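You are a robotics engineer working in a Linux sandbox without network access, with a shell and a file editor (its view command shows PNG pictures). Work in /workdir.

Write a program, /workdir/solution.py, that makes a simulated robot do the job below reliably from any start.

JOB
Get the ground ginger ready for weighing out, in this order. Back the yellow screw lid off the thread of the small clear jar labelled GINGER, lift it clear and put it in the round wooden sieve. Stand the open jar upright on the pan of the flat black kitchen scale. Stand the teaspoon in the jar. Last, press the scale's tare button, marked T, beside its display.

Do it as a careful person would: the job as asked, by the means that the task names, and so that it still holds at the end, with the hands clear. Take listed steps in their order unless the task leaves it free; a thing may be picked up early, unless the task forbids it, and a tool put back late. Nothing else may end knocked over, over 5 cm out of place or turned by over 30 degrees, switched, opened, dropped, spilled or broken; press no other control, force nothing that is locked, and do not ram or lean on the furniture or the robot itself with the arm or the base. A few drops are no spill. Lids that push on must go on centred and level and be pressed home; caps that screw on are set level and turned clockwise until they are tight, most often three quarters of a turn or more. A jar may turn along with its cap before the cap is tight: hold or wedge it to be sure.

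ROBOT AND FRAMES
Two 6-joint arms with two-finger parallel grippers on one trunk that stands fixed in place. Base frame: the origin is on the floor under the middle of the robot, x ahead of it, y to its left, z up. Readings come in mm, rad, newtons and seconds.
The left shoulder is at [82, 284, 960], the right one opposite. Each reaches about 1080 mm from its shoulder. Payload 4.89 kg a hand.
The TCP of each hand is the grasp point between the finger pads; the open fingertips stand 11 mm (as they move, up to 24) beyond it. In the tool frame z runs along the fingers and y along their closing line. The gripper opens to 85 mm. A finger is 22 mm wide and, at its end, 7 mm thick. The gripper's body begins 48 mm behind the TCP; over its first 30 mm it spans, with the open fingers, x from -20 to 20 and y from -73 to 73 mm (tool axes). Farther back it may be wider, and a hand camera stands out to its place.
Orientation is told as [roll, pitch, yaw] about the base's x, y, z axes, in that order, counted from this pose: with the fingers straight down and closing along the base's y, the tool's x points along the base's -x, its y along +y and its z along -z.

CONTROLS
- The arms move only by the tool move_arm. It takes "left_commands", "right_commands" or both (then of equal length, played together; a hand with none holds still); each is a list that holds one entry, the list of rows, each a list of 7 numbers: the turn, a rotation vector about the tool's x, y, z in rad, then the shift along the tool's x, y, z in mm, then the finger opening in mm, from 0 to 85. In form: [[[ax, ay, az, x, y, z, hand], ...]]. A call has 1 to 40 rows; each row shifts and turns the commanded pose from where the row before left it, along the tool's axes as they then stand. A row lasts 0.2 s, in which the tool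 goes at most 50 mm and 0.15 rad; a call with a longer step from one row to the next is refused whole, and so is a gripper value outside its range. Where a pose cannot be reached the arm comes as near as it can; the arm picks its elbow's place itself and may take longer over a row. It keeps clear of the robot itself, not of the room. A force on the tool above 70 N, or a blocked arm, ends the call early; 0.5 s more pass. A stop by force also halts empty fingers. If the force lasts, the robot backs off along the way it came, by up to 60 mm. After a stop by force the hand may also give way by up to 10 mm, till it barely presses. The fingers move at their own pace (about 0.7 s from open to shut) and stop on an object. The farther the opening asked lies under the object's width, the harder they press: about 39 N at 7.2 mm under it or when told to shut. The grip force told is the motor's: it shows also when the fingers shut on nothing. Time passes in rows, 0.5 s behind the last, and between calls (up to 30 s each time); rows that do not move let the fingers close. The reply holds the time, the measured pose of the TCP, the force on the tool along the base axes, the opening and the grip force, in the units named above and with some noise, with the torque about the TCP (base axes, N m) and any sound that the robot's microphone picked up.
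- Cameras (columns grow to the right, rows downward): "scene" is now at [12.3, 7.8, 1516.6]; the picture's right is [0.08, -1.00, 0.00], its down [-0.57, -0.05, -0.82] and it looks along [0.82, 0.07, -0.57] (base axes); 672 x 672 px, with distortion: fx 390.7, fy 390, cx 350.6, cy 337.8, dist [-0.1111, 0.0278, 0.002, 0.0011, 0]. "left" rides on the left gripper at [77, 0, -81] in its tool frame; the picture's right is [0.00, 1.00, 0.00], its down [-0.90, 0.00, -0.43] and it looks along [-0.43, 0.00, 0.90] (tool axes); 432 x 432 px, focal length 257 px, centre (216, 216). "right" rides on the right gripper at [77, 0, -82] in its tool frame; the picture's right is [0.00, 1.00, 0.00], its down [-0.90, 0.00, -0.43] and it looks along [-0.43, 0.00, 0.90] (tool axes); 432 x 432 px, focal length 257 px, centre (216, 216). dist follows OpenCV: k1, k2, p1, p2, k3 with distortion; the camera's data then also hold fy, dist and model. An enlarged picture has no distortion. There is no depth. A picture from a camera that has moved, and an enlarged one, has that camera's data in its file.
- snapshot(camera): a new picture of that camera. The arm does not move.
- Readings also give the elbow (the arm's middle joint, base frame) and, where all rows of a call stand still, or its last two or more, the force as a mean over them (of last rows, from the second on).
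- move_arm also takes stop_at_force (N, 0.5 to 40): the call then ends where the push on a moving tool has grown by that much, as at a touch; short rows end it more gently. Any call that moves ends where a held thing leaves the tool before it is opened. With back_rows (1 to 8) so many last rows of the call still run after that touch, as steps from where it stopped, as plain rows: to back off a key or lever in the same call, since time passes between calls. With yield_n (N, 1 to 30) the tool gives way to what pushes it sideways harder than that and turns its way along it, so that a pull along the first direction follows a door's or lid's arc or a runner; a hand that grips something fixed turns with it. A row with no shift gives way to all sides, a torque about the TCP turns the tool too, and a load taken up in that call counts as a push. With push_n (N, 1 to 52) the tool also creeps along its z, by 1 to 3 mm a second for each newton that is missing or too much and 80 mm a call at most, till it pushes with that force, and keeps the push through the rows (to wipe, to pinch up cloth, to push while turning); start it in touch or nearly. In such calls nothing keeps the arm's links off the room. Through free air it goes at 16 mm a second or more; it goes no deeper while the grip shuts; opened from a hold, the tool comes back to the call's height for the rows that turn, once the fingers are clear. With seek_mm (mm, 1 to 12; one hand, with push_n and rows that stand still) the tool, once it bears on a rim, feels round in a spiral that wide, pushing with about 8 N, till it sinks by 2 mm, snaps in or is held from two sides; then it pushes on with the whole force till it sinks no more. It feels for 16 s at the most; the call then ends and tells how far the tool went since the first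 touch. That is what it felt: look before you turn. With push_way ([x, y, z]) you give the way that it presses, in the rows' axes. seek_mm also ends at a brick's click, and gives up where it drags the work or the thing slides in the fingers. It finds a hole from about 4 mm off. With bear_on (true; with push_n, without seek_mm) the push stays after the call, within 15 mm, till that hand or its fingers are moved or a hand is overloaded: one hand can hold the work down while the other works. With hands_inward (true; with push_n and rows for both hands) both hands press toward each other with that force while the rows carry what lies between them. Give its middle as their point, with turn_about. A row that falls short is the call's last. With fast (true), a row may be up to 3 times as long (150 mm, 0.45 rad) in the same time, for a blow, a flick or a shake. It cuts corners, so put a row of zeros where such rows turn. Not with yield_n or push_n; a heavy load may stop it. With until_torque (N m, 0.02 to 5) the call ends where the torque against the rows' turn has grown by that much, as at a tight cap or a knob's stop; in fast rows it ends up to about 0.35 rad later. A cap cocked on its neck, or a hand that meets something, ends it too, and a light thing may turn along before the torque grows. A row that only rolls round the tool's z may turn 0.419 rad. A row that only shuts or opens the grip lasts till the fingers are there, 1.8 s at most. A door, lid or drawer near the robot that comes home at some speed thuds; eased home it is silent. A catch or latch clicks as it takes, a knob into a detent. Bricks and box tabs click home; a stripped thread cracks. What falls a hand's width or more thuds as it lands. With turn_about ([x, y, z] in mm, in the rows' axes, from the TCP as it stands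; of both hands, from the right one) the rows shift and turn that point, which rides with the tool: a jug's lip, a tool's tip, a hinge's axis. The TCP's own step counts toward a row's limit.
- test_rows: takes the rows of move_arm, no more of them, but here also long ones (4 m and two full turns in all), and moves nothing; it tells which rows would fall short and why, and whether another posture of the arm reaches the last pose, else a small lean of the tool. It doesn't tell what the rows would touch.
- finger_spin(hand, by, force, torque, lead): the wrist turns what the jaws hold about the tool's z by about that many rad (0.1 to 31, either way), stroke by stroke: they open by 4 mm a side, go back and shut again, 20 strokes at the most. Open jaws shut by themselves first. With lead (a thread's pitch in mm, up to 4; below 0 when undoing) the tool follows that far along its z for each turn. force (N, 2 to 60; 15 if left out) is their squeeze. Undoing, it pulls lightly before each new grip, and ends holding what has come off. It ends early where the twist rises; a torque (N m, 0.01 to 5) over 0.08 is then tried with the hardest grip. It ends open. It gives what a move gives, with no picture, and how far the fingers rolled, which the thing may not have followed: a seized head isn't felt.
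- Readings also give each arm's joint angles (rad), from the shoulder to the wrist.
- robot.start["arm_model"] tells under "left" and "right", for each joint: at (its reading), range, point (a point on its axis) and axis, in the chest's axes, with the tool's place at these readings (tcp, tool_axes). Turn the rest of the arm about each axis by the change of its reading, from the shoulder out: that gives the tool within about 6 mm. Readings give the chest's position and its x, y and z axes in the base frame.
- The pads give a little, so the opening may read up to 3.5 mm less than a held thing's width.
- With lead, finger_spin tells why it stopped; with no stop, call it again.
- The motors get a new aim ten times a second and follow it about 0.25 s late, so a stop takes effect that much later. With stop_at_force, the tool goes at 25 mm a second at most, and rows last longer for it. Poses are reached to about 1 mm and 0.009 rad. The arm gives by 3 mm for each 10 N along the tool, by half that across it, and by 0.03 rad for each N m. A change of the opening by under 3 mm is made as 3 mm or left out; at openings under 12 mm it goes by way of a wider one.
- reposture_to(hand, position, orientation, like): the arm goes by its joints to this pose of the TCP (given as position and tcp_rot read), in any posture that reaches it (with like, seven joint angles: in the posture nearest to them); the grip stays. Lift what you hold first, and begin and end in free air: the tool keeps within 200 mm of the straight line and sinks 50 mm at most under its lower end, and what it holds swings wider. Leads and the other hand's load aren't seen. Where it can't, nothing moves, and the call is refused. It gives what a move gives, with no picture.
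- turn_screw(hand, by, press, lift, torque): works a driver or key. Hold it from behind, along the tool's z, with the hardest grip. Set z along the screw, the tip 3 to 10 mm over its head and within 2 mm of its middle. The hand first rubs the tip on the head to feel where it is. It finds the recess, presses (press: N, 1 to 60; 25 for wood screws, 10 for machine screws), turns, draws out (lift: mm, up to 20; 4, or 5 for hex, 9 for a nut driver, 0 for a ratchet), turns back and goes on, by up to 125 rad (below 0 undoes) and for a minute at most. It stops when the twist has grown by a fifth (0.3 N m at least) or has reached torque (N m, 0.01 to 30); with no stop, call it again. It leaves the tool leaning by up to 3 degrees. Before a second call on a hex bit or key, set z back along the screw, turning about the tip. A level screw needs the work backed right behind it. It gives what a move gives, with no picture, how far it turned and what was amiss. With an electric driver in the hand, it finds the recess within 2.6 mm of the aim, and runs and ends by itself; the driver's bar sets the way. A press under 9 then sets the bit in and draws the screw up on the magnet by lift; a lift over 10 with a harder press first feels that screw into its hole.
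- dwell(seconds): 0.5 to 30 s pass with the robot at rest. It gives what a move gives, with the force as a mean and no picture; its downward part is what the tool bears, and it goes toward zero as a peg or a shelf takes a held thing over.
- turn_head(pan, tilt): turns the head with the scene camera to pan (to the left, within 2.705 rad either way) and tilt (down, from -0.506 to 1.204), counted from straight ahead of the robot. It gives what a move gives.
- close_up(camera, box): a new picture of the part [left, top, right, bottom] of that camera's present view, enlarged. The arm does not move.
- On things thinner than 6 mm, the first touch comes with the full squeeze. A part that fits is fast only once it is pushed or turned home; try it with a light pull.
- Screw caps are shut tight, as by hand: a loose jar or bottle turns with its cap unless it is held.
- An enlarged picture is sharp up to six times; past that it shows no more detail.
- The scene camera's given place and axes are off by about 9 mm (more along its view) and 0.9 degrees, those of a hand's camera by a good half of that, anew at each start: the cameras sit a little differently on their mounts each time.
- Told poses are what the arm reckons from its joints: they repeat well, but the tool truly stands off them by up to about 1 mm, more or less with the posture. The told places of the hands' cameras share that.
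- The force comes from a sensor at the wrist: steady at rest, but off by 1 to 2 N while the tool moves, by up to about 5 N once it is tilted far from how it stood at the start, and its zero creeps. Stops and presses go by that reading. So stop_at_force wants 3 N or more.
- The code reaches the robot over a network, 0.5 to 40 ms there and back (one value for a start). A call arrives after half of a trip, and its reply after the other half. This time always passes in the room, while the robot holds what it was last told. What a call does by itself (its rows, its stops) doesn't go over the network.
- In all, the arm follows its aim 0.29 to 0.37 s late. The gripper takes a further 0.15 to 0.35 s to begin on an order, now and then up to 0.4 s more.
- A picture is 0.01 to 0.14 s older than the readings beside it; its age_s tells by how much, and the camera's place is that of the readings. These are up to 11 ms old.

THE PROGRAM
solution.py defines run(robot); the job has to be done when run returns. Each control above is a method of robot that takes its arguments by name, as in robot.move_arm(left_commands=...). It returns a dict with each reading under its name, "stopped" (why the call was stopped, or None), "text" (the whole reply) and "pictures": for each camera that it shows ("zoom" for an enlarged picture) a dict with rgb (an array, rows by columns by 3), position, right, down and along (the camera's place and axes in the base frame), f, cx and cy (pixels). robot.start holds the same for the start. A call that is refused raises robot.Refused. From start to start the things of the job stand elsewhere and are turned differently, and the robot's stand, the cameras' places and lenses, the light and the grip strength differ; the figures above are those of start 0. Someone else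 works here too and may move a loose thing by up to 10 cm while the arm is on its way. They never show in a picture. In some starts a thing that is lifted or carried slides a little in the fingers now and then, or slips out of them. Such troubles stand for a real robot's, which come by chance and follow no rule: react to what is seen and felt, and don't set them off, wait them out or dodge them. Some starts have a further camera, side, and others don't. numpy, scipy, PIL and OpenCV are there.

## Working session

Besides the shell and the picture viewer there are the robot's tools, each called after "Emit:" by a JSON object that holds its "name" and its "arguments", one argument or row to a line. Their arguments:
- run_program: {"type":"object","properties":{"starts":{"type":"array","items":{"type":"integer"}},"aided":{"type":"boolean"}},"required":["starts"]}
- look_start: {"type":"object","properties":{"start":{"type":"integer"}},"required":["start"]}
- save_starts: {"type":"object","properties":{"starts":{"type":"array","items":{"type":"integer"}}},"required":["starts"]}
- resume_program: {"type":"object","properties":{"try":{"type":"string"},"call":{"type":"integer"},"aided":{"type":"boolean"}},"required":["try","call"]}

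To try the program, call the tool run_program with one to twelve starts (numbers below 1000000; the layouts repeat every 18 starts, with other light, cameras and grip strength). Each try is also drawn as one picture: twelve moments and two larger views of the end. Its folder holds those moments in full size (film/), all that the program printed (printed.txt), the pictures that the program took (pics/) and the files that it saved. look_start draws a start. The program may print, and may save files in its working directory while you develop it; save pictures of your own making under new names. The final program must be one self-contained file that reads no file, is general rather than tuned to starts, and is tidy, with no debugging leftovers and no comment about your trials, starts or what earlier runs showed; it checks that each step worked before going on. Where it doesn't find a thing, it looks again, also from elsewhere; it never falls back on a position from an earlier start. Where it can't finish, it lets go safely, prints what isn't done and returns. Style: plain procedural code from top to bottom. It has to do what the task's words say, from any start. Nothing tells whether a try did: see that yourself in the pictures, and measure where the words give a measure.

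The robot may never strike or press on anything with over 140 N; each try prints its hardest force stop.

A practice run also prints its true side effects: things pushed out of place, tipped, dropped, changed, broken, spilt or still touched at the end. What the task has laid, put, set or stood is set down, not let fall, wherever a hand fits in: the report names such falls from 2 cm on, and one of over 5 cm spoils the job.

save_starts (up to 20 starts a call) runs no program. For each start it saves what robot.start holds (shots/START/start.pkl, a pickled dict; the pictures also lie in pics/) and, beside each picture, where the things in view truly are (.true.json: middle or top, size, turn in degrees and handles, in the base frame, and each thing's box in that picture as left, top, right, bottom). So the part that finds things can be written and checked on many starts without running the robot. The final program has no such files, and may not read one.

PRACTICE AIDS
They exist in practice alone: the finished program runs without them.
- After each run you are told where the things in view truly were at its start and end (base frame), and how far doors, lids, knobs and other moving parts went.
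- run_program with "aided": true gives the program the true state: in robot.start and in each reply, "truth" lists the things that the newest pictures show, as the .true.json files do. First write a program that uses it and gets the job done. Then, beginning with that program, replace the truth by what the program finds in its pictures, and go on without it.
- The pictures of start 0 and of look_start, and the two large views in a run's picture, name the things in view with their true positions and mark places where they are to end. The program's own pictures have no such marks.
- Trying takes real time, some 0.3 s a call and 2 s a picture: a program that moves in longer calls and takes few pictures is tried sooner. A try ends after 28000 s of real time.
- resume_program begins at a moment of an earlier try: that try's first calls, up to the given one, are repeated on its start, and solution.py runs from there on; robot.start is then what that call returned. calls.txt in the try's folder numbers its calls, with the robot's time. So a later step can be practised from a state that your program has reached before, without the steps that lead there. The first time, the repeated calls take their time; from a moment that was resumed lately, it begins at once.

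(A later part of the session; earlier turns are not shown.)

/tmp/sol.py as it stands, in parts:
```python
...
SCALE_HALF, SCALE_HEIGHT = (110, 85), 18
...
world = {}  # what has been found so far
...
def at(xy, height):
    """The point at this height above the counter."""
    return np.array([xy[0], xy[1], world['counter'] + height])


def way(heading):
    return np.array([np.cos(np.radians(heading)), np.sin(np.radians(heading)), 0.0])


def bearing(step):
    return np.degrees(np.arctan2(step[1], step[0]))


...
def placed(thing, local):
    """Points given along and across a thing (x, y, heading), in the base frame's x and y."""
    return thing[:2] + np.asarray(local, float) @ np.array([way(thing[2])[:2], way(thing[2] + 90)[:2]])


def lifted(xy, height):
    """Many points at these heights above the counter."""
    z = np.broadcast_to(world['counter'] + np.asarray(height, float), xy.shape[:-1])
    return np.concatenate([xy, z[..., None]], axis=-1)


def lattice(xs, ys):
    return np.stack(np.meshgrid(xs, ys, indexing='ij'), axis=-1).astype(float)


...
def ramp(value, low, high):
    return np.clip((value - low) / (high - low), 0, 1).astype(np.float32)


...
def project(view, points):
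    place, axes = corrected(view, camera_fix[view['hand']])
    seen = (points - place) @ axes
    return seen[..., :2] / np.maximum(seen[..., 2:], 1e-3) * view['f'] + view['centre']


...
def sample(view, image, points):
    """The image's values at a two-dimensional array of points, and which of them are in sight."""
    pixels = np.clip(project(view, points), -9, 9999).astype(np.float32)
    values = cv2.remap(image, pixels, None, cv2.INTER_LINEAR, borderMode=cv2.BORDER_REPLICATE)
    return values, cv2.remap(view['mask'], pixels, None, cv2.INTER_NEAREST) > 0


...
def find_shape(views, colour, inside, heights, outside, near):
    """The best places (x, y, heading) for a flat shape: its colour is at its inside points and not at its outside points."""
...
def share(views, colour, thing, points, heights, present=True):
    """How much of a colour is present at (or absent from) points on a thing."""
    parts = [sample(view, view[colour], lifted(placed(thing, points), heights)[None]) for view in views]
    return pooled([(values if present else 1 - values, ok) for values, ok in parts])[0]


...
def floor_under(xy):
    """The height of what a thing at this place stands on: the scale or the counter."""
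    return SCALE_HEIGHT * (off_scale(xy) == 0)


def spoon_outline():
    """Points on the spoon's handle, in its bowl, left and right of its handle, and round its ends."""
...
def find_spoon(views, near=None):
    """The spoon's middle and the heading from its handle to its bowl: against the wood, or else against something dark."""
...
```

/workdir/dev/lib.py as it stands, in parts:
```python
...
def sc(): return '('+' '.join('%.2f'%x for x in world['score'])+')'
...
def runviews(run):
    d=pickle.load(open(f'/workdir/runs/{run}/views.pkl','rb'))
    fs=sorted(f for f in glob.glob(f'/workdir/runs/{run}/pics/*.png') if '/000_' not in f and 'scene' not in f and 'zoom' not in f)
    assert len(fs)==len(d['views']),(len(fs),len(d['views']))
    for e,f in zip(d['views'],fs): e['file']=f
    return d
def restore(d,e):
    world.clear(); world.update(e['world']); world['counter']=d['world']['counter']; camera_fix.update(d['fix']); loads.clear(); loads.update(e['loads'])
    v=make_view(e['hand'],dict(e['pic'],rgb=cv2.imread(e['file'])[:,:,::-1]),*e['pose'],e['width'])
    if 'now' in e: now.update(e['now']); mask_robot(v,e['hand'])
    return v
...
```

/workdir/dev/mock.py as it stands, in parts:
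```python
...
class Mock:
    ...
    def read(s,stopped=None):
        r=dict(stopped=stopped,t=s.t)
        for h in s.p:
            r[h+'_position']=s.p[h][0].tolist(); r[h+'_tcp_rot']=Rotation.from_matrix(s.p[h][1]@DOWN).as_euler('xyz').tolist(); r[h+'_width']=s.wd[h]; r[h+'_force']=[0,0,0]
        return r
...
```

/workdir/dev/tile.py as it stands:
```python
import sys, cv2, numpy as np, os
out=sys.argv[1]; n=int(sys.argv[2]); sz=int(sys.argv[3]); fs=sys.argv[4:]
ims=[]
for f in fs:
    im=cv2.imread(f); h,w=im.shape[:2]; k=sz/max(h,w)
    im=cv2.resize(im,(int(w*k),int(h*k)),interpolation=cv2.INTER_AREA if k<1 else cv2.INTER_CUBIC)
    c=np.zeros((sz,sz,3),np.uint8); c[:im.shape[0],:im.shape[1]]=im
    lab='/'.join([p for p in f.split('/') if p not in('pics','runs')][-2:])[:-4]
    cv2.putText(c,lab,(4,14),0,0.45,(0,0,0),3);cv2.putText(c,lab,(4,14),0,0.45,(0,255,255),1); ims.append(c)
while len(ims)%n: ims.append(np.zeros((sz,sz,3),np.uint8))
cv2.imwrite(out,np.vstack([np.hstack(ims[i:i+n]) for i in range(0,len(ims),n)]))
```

```bash
cd /workdir && cat src/g_job.py
```

```text
# ---------------------------------------------------------------- the job

def survey(robot):
    """Look over the counter with both hands, set up their cameras and find everything."""
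    move(robot, 'left', (at((600, 340), 330), tool(15, 0)))
    views = [look(robot, 'left')]
    orientation = Rotation.from_matrix(tool(10, 45, 180) @ DOWN).as_euler('xyz')
    now.update(robot.reposture_to(hand='right', position=at((570, -260), 320).tolist(), orientation=orientation.tolist(),
                                  like=WRIST_UP))
    views.append(look(robot, 'right'))
    for xy, height, angles in (((700, -120), 250, (40, 45, 230)), ((600, -40), 270, (35, 60, 165))):
        move(robot, 'right', (at(xy, height), tool(*angles)))
        views.append(look(robot, 'right'))
    move(robot, 'right', resting('right'))
    for xy, height, angles in (((690, 260), 290, (-75, 0)), ((700, 130), 250, (-170, -25)), ((800, 280), 260, (-165, -35))):
        move(robot, 'left', (at(xy, height), tool(*angles)))
        views.append(look(robot, 'left'))
    calibrate(views)
    take_stock(robot, views)


def take_stock(robot, views):
    fan = find_fan(views)
    if fan is not None:
        world['fan'] = fan
    for name in ('lid', 'sieve', 'scale', 'spoon'):
        found = FINDERS[name](views)
        if found is not None:
            world[name] = found
        else:
            search(robot, name)
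        if name == 'lid':
            for view in views:
                mask_out(view, column(world['lid'][:2] + circle(16) * (JAR_RADIUS + 3), LID_TOP + 2))
    map_clutter(views)


def side_grip(xy, base, heading):
    """The right hand's pose round the jar."""
    return at(xy, base + 52), tool(heading, 72, 180)


def lid_grip(xy, heading):
    """The left hand's pose on the lid, straight from above."""
    return at(xy, LID_TOP + 4), tool(heading, 0, 180)


def opening_headings(xy):
    """Headings for the right hand on the jar and the middle of the left hand's strokes; None where they have no room."""
    room = obstacles('lid')

    def gap(headings):
        right = side_grip(xy, 0, headings[0])
        strokes = [lid_grip(xy, headings[1] + turn) for turn in (-STROKE / 2, STROKE / 2)]
        left = [raised(strokes[0], 60), *strokes, raised(strokes[1], 35)]
        return min(clearance('right', [backed(right, 120), right], room, 85, other=PARKED) + 6,
                   clearance('left', left, room, 80, other=right) + 6)

    straight = outward('right', xy)
    return choose([(straight + turn, straight + turn + more) for turn in (0, 10, -10, 20, -20, 30) for more in (0, 12)],
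                  gap, wanted=10, least=8)


def top_grips(xy, height):
    """The left hand's poses from above on something round, the most upright first."""
    return [(at(xy, height), tool(outward('left', xy) + turn, pitch, 180))
            for pitch in (0, 12, 22, 32, 42) for turn in (30, 55, -30, 15, -55, 80, -80, -15)]


def jar_points(xy, base, top):
    return np.vstack([lifted(xy[:2] + circle(10) * (JAR_RADIUS - 8), base + height) for height in np.linspace(8, top - 8, 5)])


def carry_route(hand, goal, room, heights):
    """Up, across and down to a pose, as low as there is room for."""
    start = pose(hand)
    routes = [[raised(start, height), (np.r_[goal[0][:2], start[0][2] + height], goal[1])] for height in heights]
    return choose(routes, lambda route: clearance(hand, route, room), wanted=15, least=-15)


def bring_jar_closer(robot):
    """With the left hand, move the shut jar to a bare spot where both hands can work on it."""
    room = obstacles('lid')
    spots = world['bare'][room.query(lifted(world['bare'], 10))[0] > JAR_RADIUS + 20]
    spots = spots[(np.linalg.norm(spots - world['sieve'], axis=1) > SIEVE_RADIUS + 100) & (floor_under(spots) == 0)]
    spots = spots[np.maximum(*(np.linalg.norm(spots - SHOULDER[hand][:2], axis=1) - reach for hand, reach in (('left', 790), ('right', 950)))) < 0]
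    cost = np.linalg.norm(spots - world['lid'][:2], axis=1) - 2 * np.minimum(room.query(lifted(spots, 10))[0], 90)
    spot = next((spot for spot in spots[np.argsort(cost)][:200:4] if opening_headings(spot) is not None), None)
    if spot is None:
        raise Failed('there is no free spot where both hands reach the jar')
    shift = np.r_[spot - world['lid'][:2], 0]
    goal = choose(top_grips(world['lid'], LID_TOP - 14), lambda goal: clearance(
        'left', [backed(goal, 110), goal, raised(goal, 50), (goal[0] + shift + 50 * UP, goal[1]), (goal[0] + shift, goal[1]),
                 backed((goal[0] + shift, goal[1]), 110)], room, 85), least=-15)
    if goal is None:
        raise Failed('the jar is out of reach')
    grip(robot, 'left', 85)
    goal = close_in(robot, 'left', 'lid', goal, (110, 70, 40, 0))
    if goal is None:
        return
    move(robot, 'left', goal)
    try:
        if abs(grip(robot, 'left', 0) - 2 * JAR_RADIUS) < 6:
            hold('left', jar_points(world['lid'], 0, LID_TOP), 8)
            goal = np.r_[spot - world['lid'][:2], 0] + pose('left')[0], goal[1]
            for end in carry_route('left', goal, room, (30, 50, 80, 120)) or ():
                move(robot, 'left', end, 20)
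            set_down(robot, 'left', goal)
    except Slipped:
        pass
    world['lid'][:2] = (pose('left')[0])[:2]
    grip(robot, 'left', 85)
    move(robot, 'left', backed(pose('left'), 110), 20)
    find_again(robot, 'lid', look(robot, 'left'))


def take_jar(robot, name, heading, watcher=None):
    """Close the right hand round the jar; False if it has to be planned again."""
    grip(robot, 'right', 85)
    base = world['jar'][2] if name == 'jar' else 0
    goal = close_in(robot, 'right', name, side_grip(world[name], base, heading), (120, 85, 55, 25, 0), watcher)
    if goal is None:
        return False
    move(robot, 'right', goal)
    if abs(grip(robot, 'right', 0) - 2 * JAR_RADIUS) < 6:
        hold('right', jar_points(pose('right')[0], base, JAR_HEIGHT), 8)
        return True
    let_go(robot, 'right')
    search(robot, name)
    return False


def let_go(robot, hand, width=85, distance=120):
    """Open the fingers and back away along them."""
    grip(robot, hand, width)
    move(robot, hand, backed(pose(hand), distance), 20)


def unscrew_lid(robot):
    for _ in range(8):
        headings = opening_headings(world['lid'])
        if headings is None:
            rest(robot, 'right')
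            bring_jar_closer(robot)
            continue
        rest(robot, 'left')
        if take_jar(robot, 'lid', headings[0]):
            break
    else:
        raise Failed('the jar could not be taken hold of')
    start = lid_grip(world['lid'], headings[1] - STROKE / 2)
    travel(robot, 'left', raised(start, 45))
    if move(robot, 'left', start, touch=10):
        raise Failed('the left hand does not get onto the lid')
    end = start[0], tool(headings[1] + STROKE / 2, 0, 180)
    for stroke in range(16):
        if abs(grip(robot, 'left', 0) - 2 * LID_RADIUS) > 6:
            raise Failed('the left hand does not get a grip on the lid')
        move(robot, 'left', (pose('left')[0], end[1]))
        if stroke >= 2 and not move(robot, 'left', raised(pose('left'), 18), 1.5, touch=6):
            break
        grip(robot, 'left', 80)
        move(robot, 'left', start)
    else:
        raise Failed('the lid does not come off its thread')
    world['jar'] = np.r_[world['lid'][:2], 0]
    hold('left', lifted(pose('left')[0][:2] + circle(10) * (LID_RADIUS - 8), pose('left')[0][2] - world['counter'] - 11), 8)


def pick_up_lid(robot):
    """Pick the lid up from where it has fallen; False if it has to be planned again."""
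    room = obstacles('lid')
    goal = choose(top_grips(world['lid'], world['lid'][2] + 6),
                  lambda goal: clearance('left', [backed(goal, 90), goal, raised(goal, 30)], room, 85), least=-15)
    if goal is None:
        raise Failed('the lid lies out of reach')
    grip(robot, 'left', 85)
    goal = close_in(robot, 'left', 'lid', goal, (90, 55, 25))
    if goal is None:
        return False
    move(robot, 'left', goal, 4, touch=5)
    if abs(grip(robot, 'left', 0) - 2 * LID_RADIUS) < 6:
        hold('left', lifted(world['lid'][:2] + circle(10) * (LID_RADIUS - 8), world['lid'][2] - 7), 8)
        return True
    let_go(robot, 'left', distance=90)
    search(robot, 'lid')
    return False


def lower_lid_into_sieve(robot):
    """Lay the held lid on the sieve's mesh; False if it has to be planned again."""
    room = obstacles()
    options = []
    for _, axes in top_grips(world['sieve'], 0):
        lid = loads['left'][:, :3] @ axes.T
        options.append((at(world['sieve'] - lid.mean(axis=0)[:2], SIEVE_FLOOR + 7 - lid[:, 2].min()), axes))
    goal = choose(options, lambda goal: clearance('left', [backed(goal, 130), goal], room, 80), least=-15)
    if goal is None:
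        raise Failed('the sieve is out of reach')
    goal = close_in(robot, 'left', 'sieve', goal, (130, 95, 65))
    if goal is None:
        return False
    set_down(robot, 'left', goal)
    if pose('left')[0][2] > goal[0][2] + 22:
        move(robot, 'left', backed(goal, 130), 20)
        return False
    let_go(robot, 'left', 80, 130)
    return True


def lay_lid_in_sieve(robot):
    for _ in range(10):
        try:
            if 'left' not in loads and not pick_up_lid(robot):
                continue
            if 'lid' in world:
                del world['lid']
                move(robot, 'left', raised(pose('left'), 18), 10)
            if not lower_lid_into_sieve(robot):
                continue
        except Slipped:
            grip(robot, 'left', 85)
        world['lid'] = np.r_[pose('left')[0][:2], 0]
        view = look(robot, 'left')
        lid, sieve = find_lid([view]), find_sieve([view], world['sieve'])
        if lid is None or sieve is None:
            search(robot, 'sieve')
            search(robot, 'lid')
        else:
            world.update(lid=lid, sieve=sieve)
        if apart(world['lid'], world['sieve']) < SIEVE_RADIUS - LID_RADIUS + 5:
            return
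        if 'right' in loads:
            let_go(robot, 'right')
            rest(robot, 'right')
    raise Failed('the lid does not get into the sieve')


def carry_jar_to_pan(robot):
    """Carry the held jar to the pan and set it down. If it slides in the fingers before it is over the scale, put it back."""
    start, before, room = pose('right'), look(robot, 'right'), obstacles('jar', 'scale')
    ginger = lifted(world['jar'][:2] + lattice(*[np.arange(-22, 23)] * 2), world['jar'][2] + GINGER_DEPTH)
    for _ in range(4):
        scale = world['scale']
        pan = placed(scale, PAN)
        goal = choose([side_grip(pan, SCALE_HEIGHT, outward('right', pan) + turn) for turn in (0, 10, -10, 20, 30)],
                      lambda goal: clearance('right', [raised(goal, 25), goal, backed(goal, 120)], room, 85, PARKED), least=-15)
        route = goal and carry_route('right', goal, room, goal[0][2] - pose('right')[0][2] + np.array([22, 40, 70]))
        if route is None:
            raise Failed('there is no free way for the jar to the scale')
        beside_scale = [end for end in zip(*line('right', *route, 5, 1)) if off_scale(end[0]) > JAR_RADIUS + 12]
        for end in route[:1] + beside_scale[-1:]:
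            move(robot, 'right', end, 15)
            if likeness(before, look(robot, 'right'), ginger) < 0.5:
                move(robot, 'right', (np.r_[start[0][:2], end[0][2]], start[1]), 15)
                set_down(robot, 'right', start)
                return
        move(robot, 'right', route[1], 15)
        find_again(robot, 'scale', look_down_at(robot, at(pan, 0), 400))
        if not differ(scale, world['scale']):
            break
    set_down(robot, 'right', goal)


def stand_jar_on_scale(robot):
    for _ in range(8):
        if 'right' not in loads:
            view = look_down_at(robot, at(world['jar'], GINGER_DEPTH), 320)
            find_again(robot, 'scale', view)
            find_again(robot, 'jar', view)
            if apart(world['jar'], placed(world['scale'], PAN)) < 25:
                return
            look_down_at(robot, at(world['jar'], GINGER_DEPTH), 330)
            room = obstacles('jar')
            straight = outward('right', world['jar'])
            heading = choose(straight + np.array([0, 10, -10, 20, -20, 30]), lambda heading: clearance(
                'right', [backed(side_grip(world['jar'], world['jar'][2], heading), back) for back in (120, 0)], room, 85), 5, -10)
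            if heading is None:
                raise Failed('the open jar is out of reach')
            if not take_jar(robot, 'jar', heading, 'left'):
                continue
        rest(robot, 'left')
        try:
            carry_jar_to_pan(robot)
        except Slipped:
            pass
        world['jar'] = np.r_[pose('right')[0][:2], floor_under(pose('right')[0])]
        let_go(robot, 'right')
        rest(robot, 'right')
    raise Failed('the jar does not get onto the pan')


def spoon_grip(spoon, along, lean, skew=0):
    """The left hand's pose with its fingertips down beside the handle, leaning away from the bowl."""
    axes = tool(spoon[2] + 180 + skew, -lean)
    tips = at(placed(spoon, [along, 0]), floor_under(spoon) + FINGER_HALF * abs(axes[2, 0]))
    return tips - axes[:, 2] * fingertip(30), axes


def spoon_grips(along, leans):
    room = obstacles('spoon', *(['scale'] if floor_under(world['spoon']) else []))
    return choose([spoon_grip(world['spoon'], along, lean, skew) for skew in (0, 12, -12) for lean in leans],
                  lambda goal: clearance('left', [backed(goal, 90), goal, raised(goal, 40)], room, 30), wanted=8, least=-20)


def pick_up_spoon(robot, goal):
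    """Pinch the spoon's handle and lift it; False if it has to be planned again."""
    grip(robot, 'left', 30)
    goal = close_in(robot, 'left', 'spoon', goal, (90, 60, 35, 12))
    if goal is None:
        return False
    move(robot, 'left', raised(goal, -5), 2, touch=4)
    if not 2.5 < grip(robot, 'left', 0) < 13:
        let_go(robot, 'left', 30, 90)
        search(robot, 'spoon')
        return False
    position, axes = pose('left')
    spoon = world.pop('spoon')
    towards_bowl = np.cross(UP, axes[:, 1])[:2]
    middle = position[:2] + towards_bowl * ((spoon[:2] - position[:2]) @ towards_bowl)
    hold('left', lifted(middle + np.linspace(-58, 58, 11)[:, None] * towards_bowl, floor_under(spoon) + 8), 12)
    move(robot, 'left', raised(pose('left'), 40), 10)
    return True


def lay_spoon_closer(robot):
    """Move the spoon, held anyhow, to a bare spot where it can be taken the right way."""
    room = obstacles('spoon')
    goal = spoon_grips(SPOON_NECK, (0, 15, -15, 25, -25, -35, -45))
    if goal is None:
        raise Failed('the spoon is out of reach')
    lean = np.degrees(np.arcsin(goal[1][:, 2] @ way(world['spoon'][2])))
    spots = world['bare'][np.linalg.norm(world['bare'] - SHOULDER['left'][:2], axis=1) < 740]
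    spots = spots[(np.linalg.norm(spots - world['sieve'], axis=1) > SIEVE_RADIUS) & (floor_under(spots) == 0)]
    spots = spots[np.argsort(-room.query(lifted(spots, 5))[0])][:60:3]
    places = [np.r_[spot, outward('left', spot) + turn] for spot in spots for turn in (120, -120, 80, -80, 40, -40)]
    place = choose(places, lambda place: min(
        room.query(lifted(placed(place, [[-70, 0], [0, 0], [70, 0]]), 5))[0].min() - 15,
        *(clearance('left', [backed(end, 90), end], room, 30) for end in (spoon_grip(place, SPOON_NECK, lean), spoon_grip(place, SPOON_PINCH, 25)))))
    if place is None:
        raise Failed('there is no free spot for the spoon')
    if pick_up_spoon(robot, goal):
        goal = spoon_grip(place, SPOON_NECK, lean)
        travel(robot, 'left', raised(goal, 30))
        set_down(robot, 'left', goal)
        let_go(robot, 'left', 30, 90)
        world['spoon'] = place


def lower_spoon_into_jar(robot, before):
    """Stand the held spoon in the jar, bowl down; False if it has to be planned again."""
    ends = loads['left'][[0, -1], :3]
    towards_bowl = (ends[1] - ends[0]) / np.linalg.norm(ends[1] - ends[0])
    tip = ends[1] + 12 * towards_bowl
    pitch = np.degrees(np.arctan2(towards_bowl[0], towards_bowl[2]))
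    room, foot = obstacles('jar', 'scale'), at(world['jar'], world['jar'][2] + 22)
    options = [tool(outward('left', foot) + turn, pitch) for turn in (0, -15, 15, -30, 30)]
    goal = choose([(foot - axes @ tip, axes) for axes in options],
                  lambda goal: clearance('left', [raised(goal, 115), goal, backed(goal, 100)], room, 30))
    if goal is None:
        raise Failed('the spoon cannot be brought over the jar')
    travel(robot, 'left', raised(goal, 115))
    look(robot, 'left')
    across = np.outer(np.arange(-50, 51, 2), way(bearing(foot - before['place']) + 90))
    if likeness(before, look(robot, 'right'), foot + across[:, None] + np.outer(np.arange(-22, 40, 2), UP)) < 0.7:
        return False
    move(robot, 'left', goal, touch=4)
    if pose('left')[0][2] > goal[0][2] + 25:
        move(robot, 'left', raised(goal, 115), 20)
        return False
    let_go(robot, 'left', 24, 100)
    return True


def stand_spoon_in_jar(robot):
    before = look(robot, 'right')
    for _ in range(10):
        try:
            if 'left' not in loads:
                goal = spoon_grips(SPOON_PINCH, (25, 32, 18))
                if goal is None or placed(world['spoon'], [SPOON_PINCH, 0])[0] < world['edge']:
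                    lay_spoon_closer(robot)
                    continue
                if not pick_up_spoon(robot, goal):
                    continue
            if not lower_spoon_into_jar(robot, before):
                stand_jar_on_scale(robot)
                before = look(robot, 'right')
                continue
        except Slipped:
            pass
        lost_at = pose('left')[0]
        grip(robot, 'left', 85)
        view = look_down_at(robot, at(world['jar'], GINGER_DEPTH), 300)
        if find_spoon([view], world['jar']) is None and likeness(before, look(robot, 'right'), display_points()) < 0.8:
            return
        search(robot, 'spoon', lost_at)
    raise Failed('the spoon does not get into the jar')


def press_tare(robot):
    rest(robot, 'left')
    grip(robot, 'right', 0)
    for attempt in range(6):
        button, room = placed(world['scale'], BUTTON), obstacles('scale')
        options = [tool(outward('right', button) + turn, pitch, 180) for pitch in (35, 45) for turn in (0, -15, 15, 30)]
        goal = choose([(at(button, SCALE_HEIGHT + 3) - axes @ [-9, 0, 23], axes) for axes in options],
                      lambda goal: clearance('right', [backed(goal, 110), goal], room, 1))
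        if goal is None:
            raise Failed('the tare button is out of reach')
        goal = close_in(robot, 'right', 'scale', goal, (110,))
        if goal is None:
            continue
        move(robot, 'right', raised(goal, 12), 20)
        move(robot, 'right', raised(goal, -10), 1.5, touch=6 + attempt)
        move(robot, 'right', raised(goal, 12), 10)
        move(robot, 'right', backed(goal, 110), 20)
        if writing_width(look(robot, 'right')) < 33:
            return
    raise Failed('the display does not show 0 g')


def withdraw(robot):
    """Set down whatever is still held, let go and take both hands away."""
    for hand in ('left', 'right'):
        try:
            if hand in loads:
                move(robot, hand, raised(pose(hand), -300), touch=5)
            if opening[hand] == 0 and now[hand + '_width'] > 3:
                let_go(robot, hand, distance=60)
            rest(robot, hand)
        except (Failed, robot.Refused) as trouble:
            print(f'The {hand} hand stays where it is: {trouble}.')


def run(robot):
    now.update(robot.start)
    world['counter'] = 900.0  # a worktop's usual height, until it is measured
    for hand in ('left', 'right'):
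        camera_fix[hand], opening[hand] = np.zeros(6), 85
    steps = [(survey, 'find the things'), (unscrew_lid, 'unscrew the lid'), (lay_lid_in_sieve, 'put the lid in the sieve'),
             (stand_jar_on_scale, 'stand the jar on the scale'), (stand_spoon_in_jar, 'stand the spoon in the jar'),
             (press_tare, 'press the tare button')]
    for number, (step, words) in enumerate(steps):
        try:
            step(robot)
        except (Failed, robot.Refused) as trouble:
            print(f'Not done: {", ".join(words for _, words in steps[number:])} ({trouble}).')
            break
        print(f'Done: {words}.')
    withdraw(robot)
```

```bash
cd /workdir && cat dev/lib.py dev/debug.py dev/t15.py dev/build.sh; ls runs | tail -30; cat dev/t13.py
```

```text
import glob,pickle,time,sys
_src=''.join(open(f).read() for f in sorted(glob.glob('/workdir/src/*.py')))
open('/tmp/sol.py','w').write(_src)
exec(compile(_src,'/tmp/sol.py','exec'))
STARTS=[0,4,8,19,20,21,23,24,25,27,28,29,30,31,32]
np.set_printoptions(precision=1,suppress=True,linewidth=200)
def load(s):
    log=pickle.load(open(glob.glob(f'/workdir/runs/00[89]_start{s}/log.pkl')[0],'rb'))
    T={}
    for e in log:
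        for t in e['truth']: T[t['name']]=t
    world.clear(); world['counter']=900.; camera_fix.update(left=np.zeros(6),right=np.zeros(6))
    V=[dict(make_view(e['hand'],e['pic'],*e['pose'],e['width']),tag=e['tag']) for e in log]
    calibrate(V)
    return V,T
def sc(): return '('+' '.join('%.2f'%x for x in world['score'])+')'
def wrap(a): return (a+180)%360-180
def runviews(run):
    d=pickle.load(open(f'/workdir/runs/{run}/views.pkl','rb'))
    fs=sorted(f for f in glob.glob(f'/workdir/runs/{run}/pics/*.png') if '/000_' not in f and 'scene' not in f and 'zoom' not in f)
    assert len(fs)==len(d['views']),(len(fs),len(d['views']))
    for e,f in zip(d['views'],fs): e['file']=f
    return d
def restore(d,e):
    world.clear(); world.update(e['world']); world['counter']=d['world']['counter']; camera_fix.update(d['fix']); loads.clear(); loads.update(e['loads'])
    v=make_view(e['hand'],dict(e['pic'],rgb=cv2.imread(e['file'])[:,:,::-1]),*e['pose'],e['width'])
    if 'now' in e: now.update(e['now']); mask_robot(v,e['hand'])
    return v
def tru(e,n):
    n=dict(lid='screw lid of the ginger jar', jar='ginger jar', sieve='drum sieve', scale='kitchen scale', spoon='teaspoon').get(n,n)
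    t=[t for t in e['truth'] or [] if t['name']==n]; return t[0] if t else None


# ===== development wrapper (not part of the final program)
import pickle as _pk, traceback as _tb, sys as _sys, copy as _copy
np.set_printoptions(precision=1, suppress=True, linewidth=200)
_LOG, _VIEWS, _N = [], [], [0]
def _log(*a):
    _LOG.append('%3d %6.1f ' % (_N[0], now.get('t', 0)) + ' '.join(str(x) for x in a))
def _where():
    f, names = _sys._getframe(2), []
    while f and f.f_code.co_name not in ('run', '_run'):
        if f.f_code.co_name[0] not in '_<': names.append(f.f_code.co_name)
        f = f.f_back
    return '<'.join(names[:3])
class _Proxy:
    def __init__(s, robot): s._r = robot; s.start = robot.start; s.Refused = robot.Refused
    def __getattr__(s, name):
        def _call(**kw):
            r = getattr(s._r, name)(**kw); _N[0] += 1
            if name != 'snapshot':
                h = 'left' if 'left_commands' in kw or kw.get('hand') == 'left' else 'right'
                heard = [l for l in r['text'].split('\n') if 'heard' in l]
                _log(h[0].upper(), _where(), np.array(r[h + '_position']), 'F', np.array(r[h + '_force']), 'w', r[h + '_width'], (r['stopped'] or '')[:110], *heard)
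            return r
        return _call
_TRUE = dict(lid='screw lid of the ginger jar', jar='ginger jar', sieve='drum sieve', scale='kitchen scale', spoon='teaspoon')
def _wrap_finder(name, fn):
    def _f(views, near=None):
        x = fn(views, near)
        t = [t for t in now.get('truth', []) if t['name'] == _TRUE[name]]
        err = '' if not t else 'true %s tilt %s' % (t[0]['centre'], t[0].get('tilt')) + ('' if x is None else ' err %.1f' % apart(x, t[0]['centre']))
        _log('   find', name, views[0]['hand'], x, ' '.join('%.2f' % v for v in world['score']), err)
        return x
    return _f
for _k in list(FINDERS):
    FINDERS[_k] = globals()['find_' + _k] = _wrap_finder(_k, FINDERS[_k])
_like = likeness
def likeness(*a):
    x = _like(*a); _log('   likeness %.2f' % x); return x
_ww = writing_width
def writing_width(*a):
    x = _ww(*a); _log('   writing %.1f' % x); return x
_look = look
def look(robot, hand):
    v = _look(robot, hand)
    _VIEWS.append(dict(n=_N[0], hand=hand, pic={k: x for k, x in now['pictures'][hand].items() if k != 'rgb'}, pose=pose(hand), now={k: x for k, x in now.items() if k.endswith(('_position', '_tcp_rot', '_width'))}, width=now[hand + '_width'],
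                       where=_where(), truth=now.get('truth'), loads=_copy.deepcopy(loads), world={k: _copy.deepcopy(x) for k, x in world.items() if k not in ('clutter', 'bare')}))
    return v
_choose = choose
def choose(options, gap, *a, **kw):
    gaps = []
    def _g(o):
        gaps.append(gap(o)); return gaps[-1]
    x = _choose(options, _g, *a, **kw)
    if len(gaps) > 1 or not gaps or gaps[0] < 20: _log('   choose', _where(), 'none' if x is None else '', 'n', len(gaps), 'last %.0f max %.0f' % (gaps[-1], max(gaps)) if gaps else '')
    return x
_run = run
RESUME = None
#RESUME#
def _resume(robot):
    d = _pk.load(open('/workdir/runs/%s/views.pkl' % RESUME[0], 'rb')) if len(RESUME) < 4 else RESUME[3]
    e = [v for v in d['views'] if v['n'] <= RESUME[1]][-1]
    world.update(clutter=d['world']['clutter'], bare=d['world']['bare'], edge=d['world'].get('edge', 570)); world.update(e['world']); world['counter'] = d['world']['counter']
    camera_fix.update(d['fix']); loads.update(e['loads'])
    for h in opening: opening[h] = 0 if h in loads else round(now[h + '_width'])
def run(robot):
    if RESUME:
        globals()['survey'] = _resume
        for k in RESUME[2]: globals()[k] = lambda robot: None
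    try:
        _run(_Proxy(robot))
    except Exception:
        print(_tb.format_exc()[-1500:])
    open('debug.txt', 'w').write('\n'.join(_LOG) + '\n')
    _pk.dump(dict(views=_VIEWS, fix=camera_fix, world=world), open('views.pkl', 'wb'))
import sys; sys.path.insert(0,'dev')
exec(open('dev/lib.py').read())
A=[];B=[];out=[]
for f in sorted(glob.glob('runs/01[78]_*/views.pkl')):
    run=f.split('/')[1]; d=runviews(run); V=d['views']
    e=[e for e in V if e['where'].startswith('lower_spoon') and e['hand']=='left'][-1]; t=tru(e,'spoon')
    err=(np.array(t['centre'])-e['pose'][0])@e['pose'][1]-e['loads']['left'][5,:3]
    R=[e for e in V if e['hand']=='right' and 'spoon' in e['where']]
    t2=tru(R[-1],'spoon'); j=tru(R[-1],'jar')['centre']
    out.append(f"{run[9:]}: {err} {t['tilt']} end {t2['tilt']} r{apart(t2['centre'],j):.0f} z{t2['centre'][2]-918:.0f}")
    vs=[restore(d,e) for e in (R[0],R[-2],R[-1])]
    c=project(vs[0],at(j,130)).astype(int)
    L=[np.log(cv2.GaussianBlur(v['rgb'].astype(np.float32),(0,0),.8)+5) for v in vs]
    for X,k in ((A,1),(B,2)):
        df=L[k]-L[0]; df-=np.median(df.reshape(-1,3),axis=0); df=np.clip(np.abs(df).max(axis=2)*600,0,255).astype(np.uint8)
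        X.append(cv2.resize(cv2.getRectSubPix(df,(100,170),(float(c[0]),float(c[1])-25)),None,fx=1.5,fy=1.5))
print('; '.join(out))
cv2.imwrite('dev/t.png',np.vstack([np.hstack(A[:11]),np.hstack(B[:11]),np.hstack(A[11:22]),np.hstack(B[11:22])]))
#!/bin/bash
cd /workdir
if [ "$1" = final ]; then cat src/*.py | grep -v "world\['score'\]" > solution.py; else cat src/*.py dev/debug.py > solution.py; fi
python -c "import ast;ast.parse(open('solution.py').read())" && wc -l solution.py
015_start23
015_start25
015_start30
015_start33
015_start34
015_start35
015_start8
016_start8
017_start19
017_start36
017_start37
017_start38
017_start39
017_start40
017_start41
017_start42
017_start45
017_start8
018_start43
018_start44
018_start46
018_start47
018_start48
018_start49
018_start50
018_start51
018_start52
018_start53
018_start54
018_start55
import sys; sys.path.insert(0,'dev')
exec(open('dev/lib.py').read())
L=[];R=[]
for s in (8,23,25,30,33,34):
    d=runviews(f'015_start{s}')
    for e in d['views']:
        if e['where'].startswith('lower_spoon'):
            im=cv2.imread(e['file'])
            t=tru(e,'spoon'); 
            if e['hand']=='left':
                L.append(cv2.resize(im[140:400,86:346],(300,300)))
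                if t: print(s,(np.array(t['centre'])-e['pose'][0])@e['pose'][1],t.get('tilt'),e['loads']['left'][5,:3])
            else: R.append(cv2.resize(im[0:300,66:366],(300,300)))
cv2.imwrite('dev/t.png',np.vstack([np.hstack(L),np.hstack(R)]))
```

```bash
cd /workdir && cat > dev/t16.py <<'EOF'
import sys; sys.path.insert(0,'dev')
exec(open('dev/lib.py').read())
def handle_shows(before, after):
    jar=world['jar']
    change=np.log((cv2.GaussianBlur(after['rgb'].astype(np.float32),(0,0),0.8)+5)/(cv2.GaussianBlur(before['rgb'].astype(np.float32),(0,0),0.8)+5))
    change=ramp(np.abs(change-np.median(change,axis=(0,1))).max(axis=2),0.03,0.25)
    heights=np.arange(60,132,3)
    across=way(bearing(jar-before['place'])+90)[:2]
    spots=lattice(np.arange(-36,37,2),np.arange(-16,17,2)).reshape(-1,2)   # place at the rim, lean
    xy=jar[:2]+(spots[:,:1]+spots[:,1:]*(heights-100)/32)[...,None]*across
    on,left,right=(sample(before,change,lifted(xy+side*across,jar[2]+heights))[0] for side in (0,-9,9))
    s=(on-np.maximum(left,right)).mean(axis=1)
    return s.max(),spots[s.argmax()]
for f in sorted(glob.glob('runs/01[78]_*/views.pkl')):
    run=f.split('/')[1]; d=runviews(run); V=d['views']
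    R=[e for e in V if e['hand']=='right' and 'spoon' in e['where']]
    vs=[restore(d,e) for e in (R[0],R[-2],R[-1])]
    pos=handle_shows(vs[0],vs[2]); neg=handle_shows(vs[0],vs[1])
    e=[e for e in V if e['hand']=='left' and 'stand_spoon' in e['where'] and 'look_down' in e['where']][-1]
    v=restore(d,e); s=find_spoon([v],world['jar'])
    print(run,'pos %.2f'%pos[0],pos[1],'neg %.2f'%neg[0],neg[1],'lying',s,sc())
EOF
OMP_NUM_THREADS=1 python dev/t16.py
```

```text
017_start19 pos 0.36 [-14. -12.] neg 0.07 [24. 12.] lying None (0.40 0.26)
017_start36 pos 0.39 [-28. -16.] neg 0.10 [36. -8.] lying None (0.39 0.29)
017_start37 pos 0.18 [-18. -16.] neg 0.11 [18.  4.] lying None (0.35 0.29)
017_start38 pos 0.39 [-28. -16.] neg 0.07 [34. -4.] lying None (0.45 0.26)
017_start39 pos 0.85 [-16. -16.] neg 0.09 [24.  8.] lying None (0.42 0.24)
017_start40 pos 0.17 [-18.  10.] neg 0.10 [ 6. -8.] lying None (0.36 0.25)
017_start41 pos 0.73 [-16. -16.] neg 0.12 [36. -8.] lying None (0.45 0.28)
017_start42 pos 0.52 [-26. -16.] neg 0.13 [ 4. -4.] lying None (0.40 0.38)
017_start45 pos 0.83 [-20. -14.] neg 0.19 [ 8. -2.] lying None (0.41 0.30)
017_start8 pos 0.38 [-16. -14.] neg 0.06 [-4.  0.] lying None (0.47 0.21)
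018_start43 pos 0.82 [-22. -16.] neg 0.10 [16.  8.] lying None (0.39 0.37)
018_start44 pos 0.29 [-18. -12.] neg 0.08 [34. -8.] lying None (0.44 0.24)
018_start46 pos 0.84 [-4. -6.] neg 0.04 [18.  6.] lying None (0.36 0.33)
018_start47 pos 0.84 [-16. -12.] neg 0.19 [8. 2.] lying None (0.40 0.27)
018_start48 pos 0.62 [-20. -14.] neg 0.06 [-36.   8.] lying None (0.39 0.33)
018_start49 pos 0.51 [-26. -12.] neg 0.06 [ 18. -10.] lying None (0.35 0.30)
018_start50 pos 0.70 [-16. -14.] neg 0.18 [36. -8.] lying None (0.46 0.26)
018_start51 pos 0.25 [-20. -16.] neg 0.07 [12.  0.] lying None (0.41 0.36)
018_start52 pos 0.63 [-22. -16.] neg 0.15 [34. -8.] lying None (0.44 0.32)
018_start53 pos 0.55 [-24. -14.] neg 0.13 [34. -6.] lying None (0.39 0.34)
018_start54 pos 0.49 [-28. -16.] neg 0.13 [  0. -10.] lying None (0.53 0.10)
018_start55 pos 0.18 [-8. -4.] neg 0.07 [14.  2.] lying None (0.39 0.36)
```

```bash
cd /workdir && cat > dev/t17.py <<'EOF'
import sys; sys.path.insert(0,'dev')
exec(open('dev/lib.py').read())
def cands(views, near):
    handle, bowl, left, right, ends = spoon_outline()
    rise = np.interp(handle[:, 0], [-45, 20], [1.5, 13]); out=[]
    for colour, base in (('steel', 0), ('shine', 0), ('shine', SCALE_HEIGHT)):
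        found = []
        for spoon, fit in find_shape(views, colour, np.vstack([handle, bowl]), base + np.r_[rise, np.full(len(bowl), 8)], np.vstack([left, right, ends]), near):
            beside = min(share(views, colour, spoon, side, base + 7, False) for side in (left, right))
            weakest = min(share(views, colour, spoon, handle, base + rise) + beside, share(views, colour, spoon, bowl, base + 8) + share(views, colour, spoon, ends, base + 8, False)) - 1
            found.append((fit, weakest, spoon))
        fit, weakest, spoon = max(found, key=lambda item: item[0] + item[1])
        d=np.linalg.norm(placed(spoon,np.vstack([handle,bowl]))-world['jar'][:2],axis=1).min()
        out.append('%.2f %.2f d%3.0f %s'%(fit,weakest,d,'ok' if base==floor_under(spoon) else '--'))
    return out
ims=[]
for f in sorted(glob.glob('runs/01[78]_*/views.pkl')):
    run=f.split('/')[1]; d=runviews(run); V=d['views']
    e=[e for e in V if e['hand']=='left' and 'stand_spoon' in e['where'] and 'look_down' in e['where']][-1]
    v=restore(d,e); ims.append(e['file'])
    print(run,' | '.join(cands([v],world['jar'])))
open('/tmp/ims.txt','w').write(' '.join(ims[:12]))
EOF
OMP_NUM_THREADS=1 python dev/t17.py; python dev/tile.py dev/t.png 4 380 $(cat /tmp/ims.txt)
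```

```text
017_start19 0.48 -0.01 d 79 -- | 0.40 0.26 d 40 -- | 0.40 0.26 d 38 ok
017_start36 0.49 -0.01 d 83 -- | 0.48 0.15 d 96 -- | 0.39 0.29 d 49 ok
017_start37 0.47 -0.02 d 82 -- | 0.37 0.32 d 38 -- | 0.35 0.29 d 36 ok
017_start38 0.48 -0.02 d 79 -- | 0.45 0.31 d 41 -- | 0.45 0.26 d 39 ok
017_start39 0.45 -0.00 d121 -- | 0.42 0.23 d 41 -- | 0.42 0.24 d 37 ok
017_start40 0.47 -0.02 d 86 -- | 0.39 0.23 d 40 -- | 0.36 0.25 d 41 ok
017_start41 0.45 -0.00 d 71 -- | 0.44 0.29 d 42 -- | 0.45 0.28 d 40 ok
017_start42 0.47 -0.01 d125 -- | 0.41 0.25 d 41 -- | 0.40 0.38 d 40 ok
017_start45 0.48 -0.02 d 84 -- | 0.41 0.33 d 43 -- | 0.41 0.30 d 40 ok
017_start8 0.47 -0.02 d 78 -- | 0.47 0.24 d 44 -- | 0.47 0.21 d 41 ok
018_start43 0.44 0.00 d 75 -- | 0.38 0.35 d 41 -- | 0.39 0.37 d 39 ok
018_start44 0.47 -0.01 d 77 -- | 0.44 0.26 d 43 -- | 0.44 0.24 d 41 ok
018_start46 0.47 -0.02 d 85 -- | 0.37 0.33 d 38 -- | 0.36 0.33 d 37 ok
018_start47 0.50 0.12 d 84 -- | 0.40 0.32 d 50 -- | 0.40 0.27 d 44 ok
018_start48 0.49 -0.03 d122 -- | 0.41 0.25 d 41 -- | 0.39 0.33 d 41 ok
018_start49 0.49 0.11 d 83 -- | 0.38 0.34 d 43 -- | 0.35 0.30 d 37 ok
018_start50 0.46 -0.02 d 80 -- | 0.42 0.35 d 42 -- | 0.46 0.26 d 39 ok
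018_start51 0.49 -0.01 d 79 -- | 0.41 0.36 d 41 -- | 0.41 0.36 d 39 ok
018_start52 0.47 -0.02 d 77 -- | 0.45 0.34 d 42 -- | 0.44 0.32 d 40 ok
018_start53 0.44 -0.00 d 68 -- | 0.40 0.33 d 41 -- | 0.39 0.34 d 38 ok
018_start54 0.48 -0.01 d 83 -- | 0.52 0.15 d 98 -- | 0.53 0.10 d 97 ok
018_start55 0.47 -0.02 d 82 -- | 0.39 0.35 d 42 -- | 0.39 0.36 d 40 ok
```

View /workdir/dev/t.png

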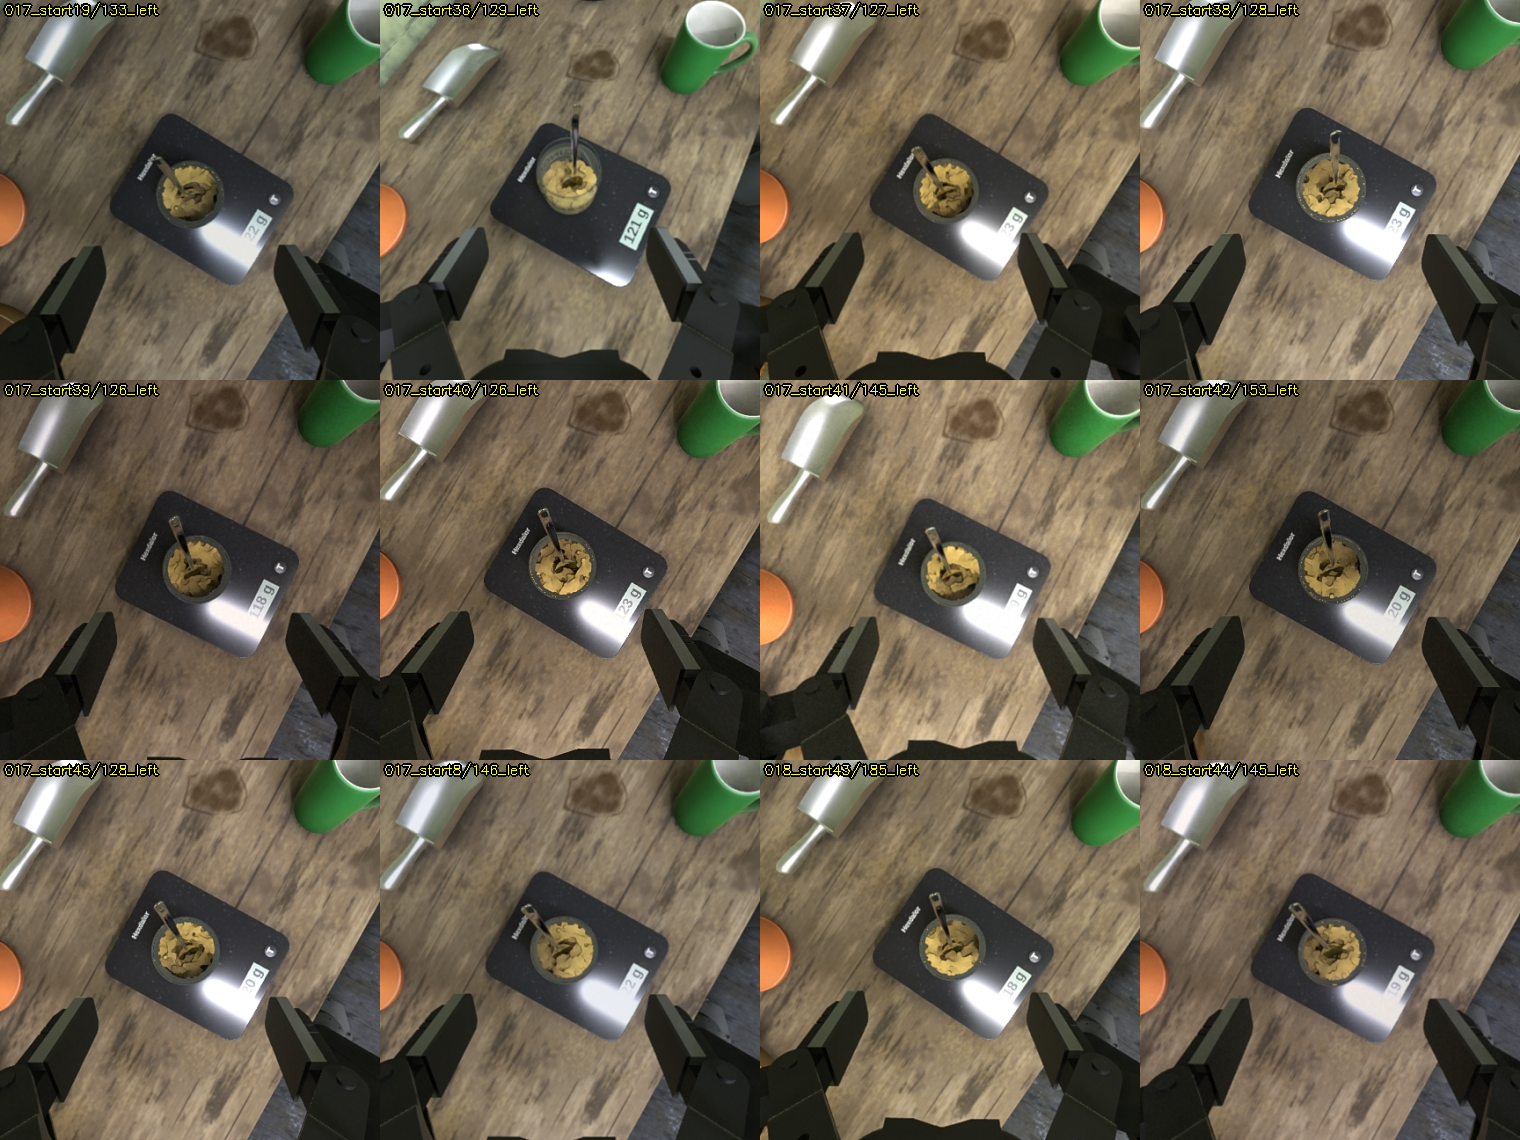

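```bash
cd /workdir && cat > dev/t16.py <<'EOF'
import sys; sys.path.insert(0,'dev')
exec(open('dev/lib.py').read())
def handle_shows(before, after, lo=45, hi=125, side=8, top=0.2):
    jar=world['jar']
    change=np.dstack([after[k]-before[k] for k in ('light',)])
    change=np.log((cv2.GaussianBlur(after['rgb'].astype(np.float32),(0,0),0.8)+5)/(cv2.GaussianBlur(before['rgb'].astype(np.float32),(0,0),0.8)+5))
    change-=np.median(change,axis=(0,1))
    heights=np.arange(lo,hi,3)
    across=way(bearing(jar-before['place'])+90)[:2]
    spots=lattice(np.arange(-36,37,1.5),np.arange(-0.9,0.9,0.04)).reshape(-1,2)   # place at the rim, lean
    xy=jar[:2]+(spots[:,:1]+spots[:,1:]*(heights-100))[...,None]*across
    on,left,right=(sample(before,change,lifted(xy+s*across,jar[2]+heights))[0] for s in (0,-side,side))
    d=np.minimum(np.abs(on-left).max(axis=2),np.abs(on-right).max(axis=2))
    d=np.minimum(d,np.abs(on).max(axis=2))
    s=ramp(d,0.03,top).mean(axis=1)
    return s.max(),spots[s.argmax()]
ims=[]
for f in sorted(glob.glob('runs/01[78]_*/views.pkl')):
    run=f.split('/')[1]; d=runviews(run); V=d['views']
    R=[e for e in V if e['hand']=='right' and 'spoon' in e['where']]
    vs=[restore(d,e) for e in (R[0],R[-2],R[-1])]
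    print(run,' | '.join('%.2f %.2f'%(handle_shows(vs[0],vs[2],*a)[0],handle_shows(vs[0],vs[1],*a)[0]) for a in ((45,125),(60,125),(75,125),(30,110),(60,125,8,0.12),(60,125,6,0.2))),handle_shows(vs[0],vs[2])[1])
    c=project(vs[0],at(world['jar'],110))
    if run[-2:] in ('37','40','55','51','45','47'):
        ims.append(np.vstack([cv2.resize(cv2.getRectSubPix(v['rgb'],(110,150),tuple(map(float,c))),None,fx=2.4,fy=2.4) for v in vs]))
cv2.imwrite('dev/t.png',np.hstack(ims)[:,:,::-1])
EOF
OMP_NUM_THREADS=1 python dev/t16.py
```

```text
017_start19 0.47 0.25 | 0.42 0.22 | 0.41 0.25 | 0.49 0.26 | 0.54 0.27 | 0.42 0.22 [-7.5 -0.1]
017_start36 0.56 0.25 | 0.55 0.30 | 0.51 0.26 | 0.61 0.25 | 0.72 0.40 | 0.55 0.26 [-28.5  -0.6]
017_start37 0.67 0.23 | 0.66 0.26 | 0.66 0.31 | 0.60 0.20 | 0.82 0.30 | 0.64 0.25 [-18.   -0.5]
017_start38 0.42 0.15 | 0.47 0.14 | 0.52 0.13 | 0.44 0.15 | 0.65 0.26 | 0.41 0.12 [-30.   -0.6]
017_start39 0.97 0.17 | 0.97 0.17 | 1.00 0.12 | 0.90 0.17 | 1.00 0.28 | 0.97 0.14 [-16.5  -0.5]
017_start40 0.42 0.22 | 0.42 0.26 | 0.40 0.26 | 0.49 0.25 | 0.65 0.33 | 0.37 0.27 [-27.   -0.5]
017_start41 0.88 0.20 | 0.93 0.22 | 0.98 0.14 | 0.84 0.22 | 0.98 0.33 | 0.92 0.13 [-16.5  -0.5]
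017_start42 0.78 0.19 | 0.73 0.23 | 0.71 0.14 | 0.79 0.20 | 0.88 0.33 | 0.74 0.19 [-25.5  -0.5]
017_start45 0.94 0.29 | 0.97 0.32 | 1.00 0.25 | 0.88 0.30 | 1.00 0.48 | 0.99 0.30 [-19.5  -0.5]
017_start8 0.63 0.20 | 0.63 0.21 | 0.69 0.23 | 0.62 0.22 | 0.80 0.34 | 0.63 0.22 [-15.   -0.4]
018_start43 0.90 0.23 | 0.95 0.23 | 1.00 0.21 | 0.74 0.27 | 0.96 0.31 | 0.93 0.21 [-22.5  -0.5]
018_start44 0.53 0.19 | 0.46 0.21 | 0.51 0.17 | 0.56 0.17 | 0.63 0.38 | 0.42 0.13 [-16.5  -0.4]
018_start46 0.95 0.24 | 0.93 0.22 | 1.00 0.17 | 0.84 0.28 | 0.97 0.32 | 0.92 0.18 [-4.5 -0.2]
018_start47 0.96 0.33 | 0.98 0.37 | 1.00 0.37 | 0.86 0.36 | 1.00 0.55 | 0.97 0.31 [-16.5  -0.4]
018_start48 0.68 0.27 | 0.76 0.25 | 0.84 0.31 | 0.66 0.26 | 0.84 0.40 | 0.77 0.23 [-21.   -0.4]
018_start49 0.82 0.14 | 0.83 0.15 | 0.88 0.16 | 0.82 0.13 | 0.91 0.20 | 0.81 0.14 [-25.5  -0.4]
018_start50 0.97 0.35 | 0.96 0.33 | 0.99 0.28 | 0.83 0.44 | 0.98 0.43 | 0.96 0.32 [-15.   -0.4]
018_start51 0.73 0.25 | 0.69 0.23 | 0.70 0.24 | 0.70 0.19 | 0.85 0.26 | 0.69 0.24 [-19.5  -0.5]
018_start52 0.89 0.29 | 0.93 0.34 | 0.97 0.15 | 0.84 0.29 | 1.00 0.38 | 0.93 0.25 [-21.   -0.5]
018_start53 0.73 0.20 | 0.70 0.20 | 0.86 0.16 | 0.67 0.26 | 0.83 0.28 | 0.67 0.18 [-21.   -0.5]
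018_start54 0.66 0.26 | 0.62 0.29 | 0.65 0.27 | 0.62 0.28 | 0.81 0.40 | 0.53 0.26 [-27.   -0.5]
018_start55 0.70 0.19 | 0.66 0.21 | 0.66 0.21 | 0.64 0.30 | 0.81 0.24 | 0.65 0.21 [-19.5  -0.5]
```

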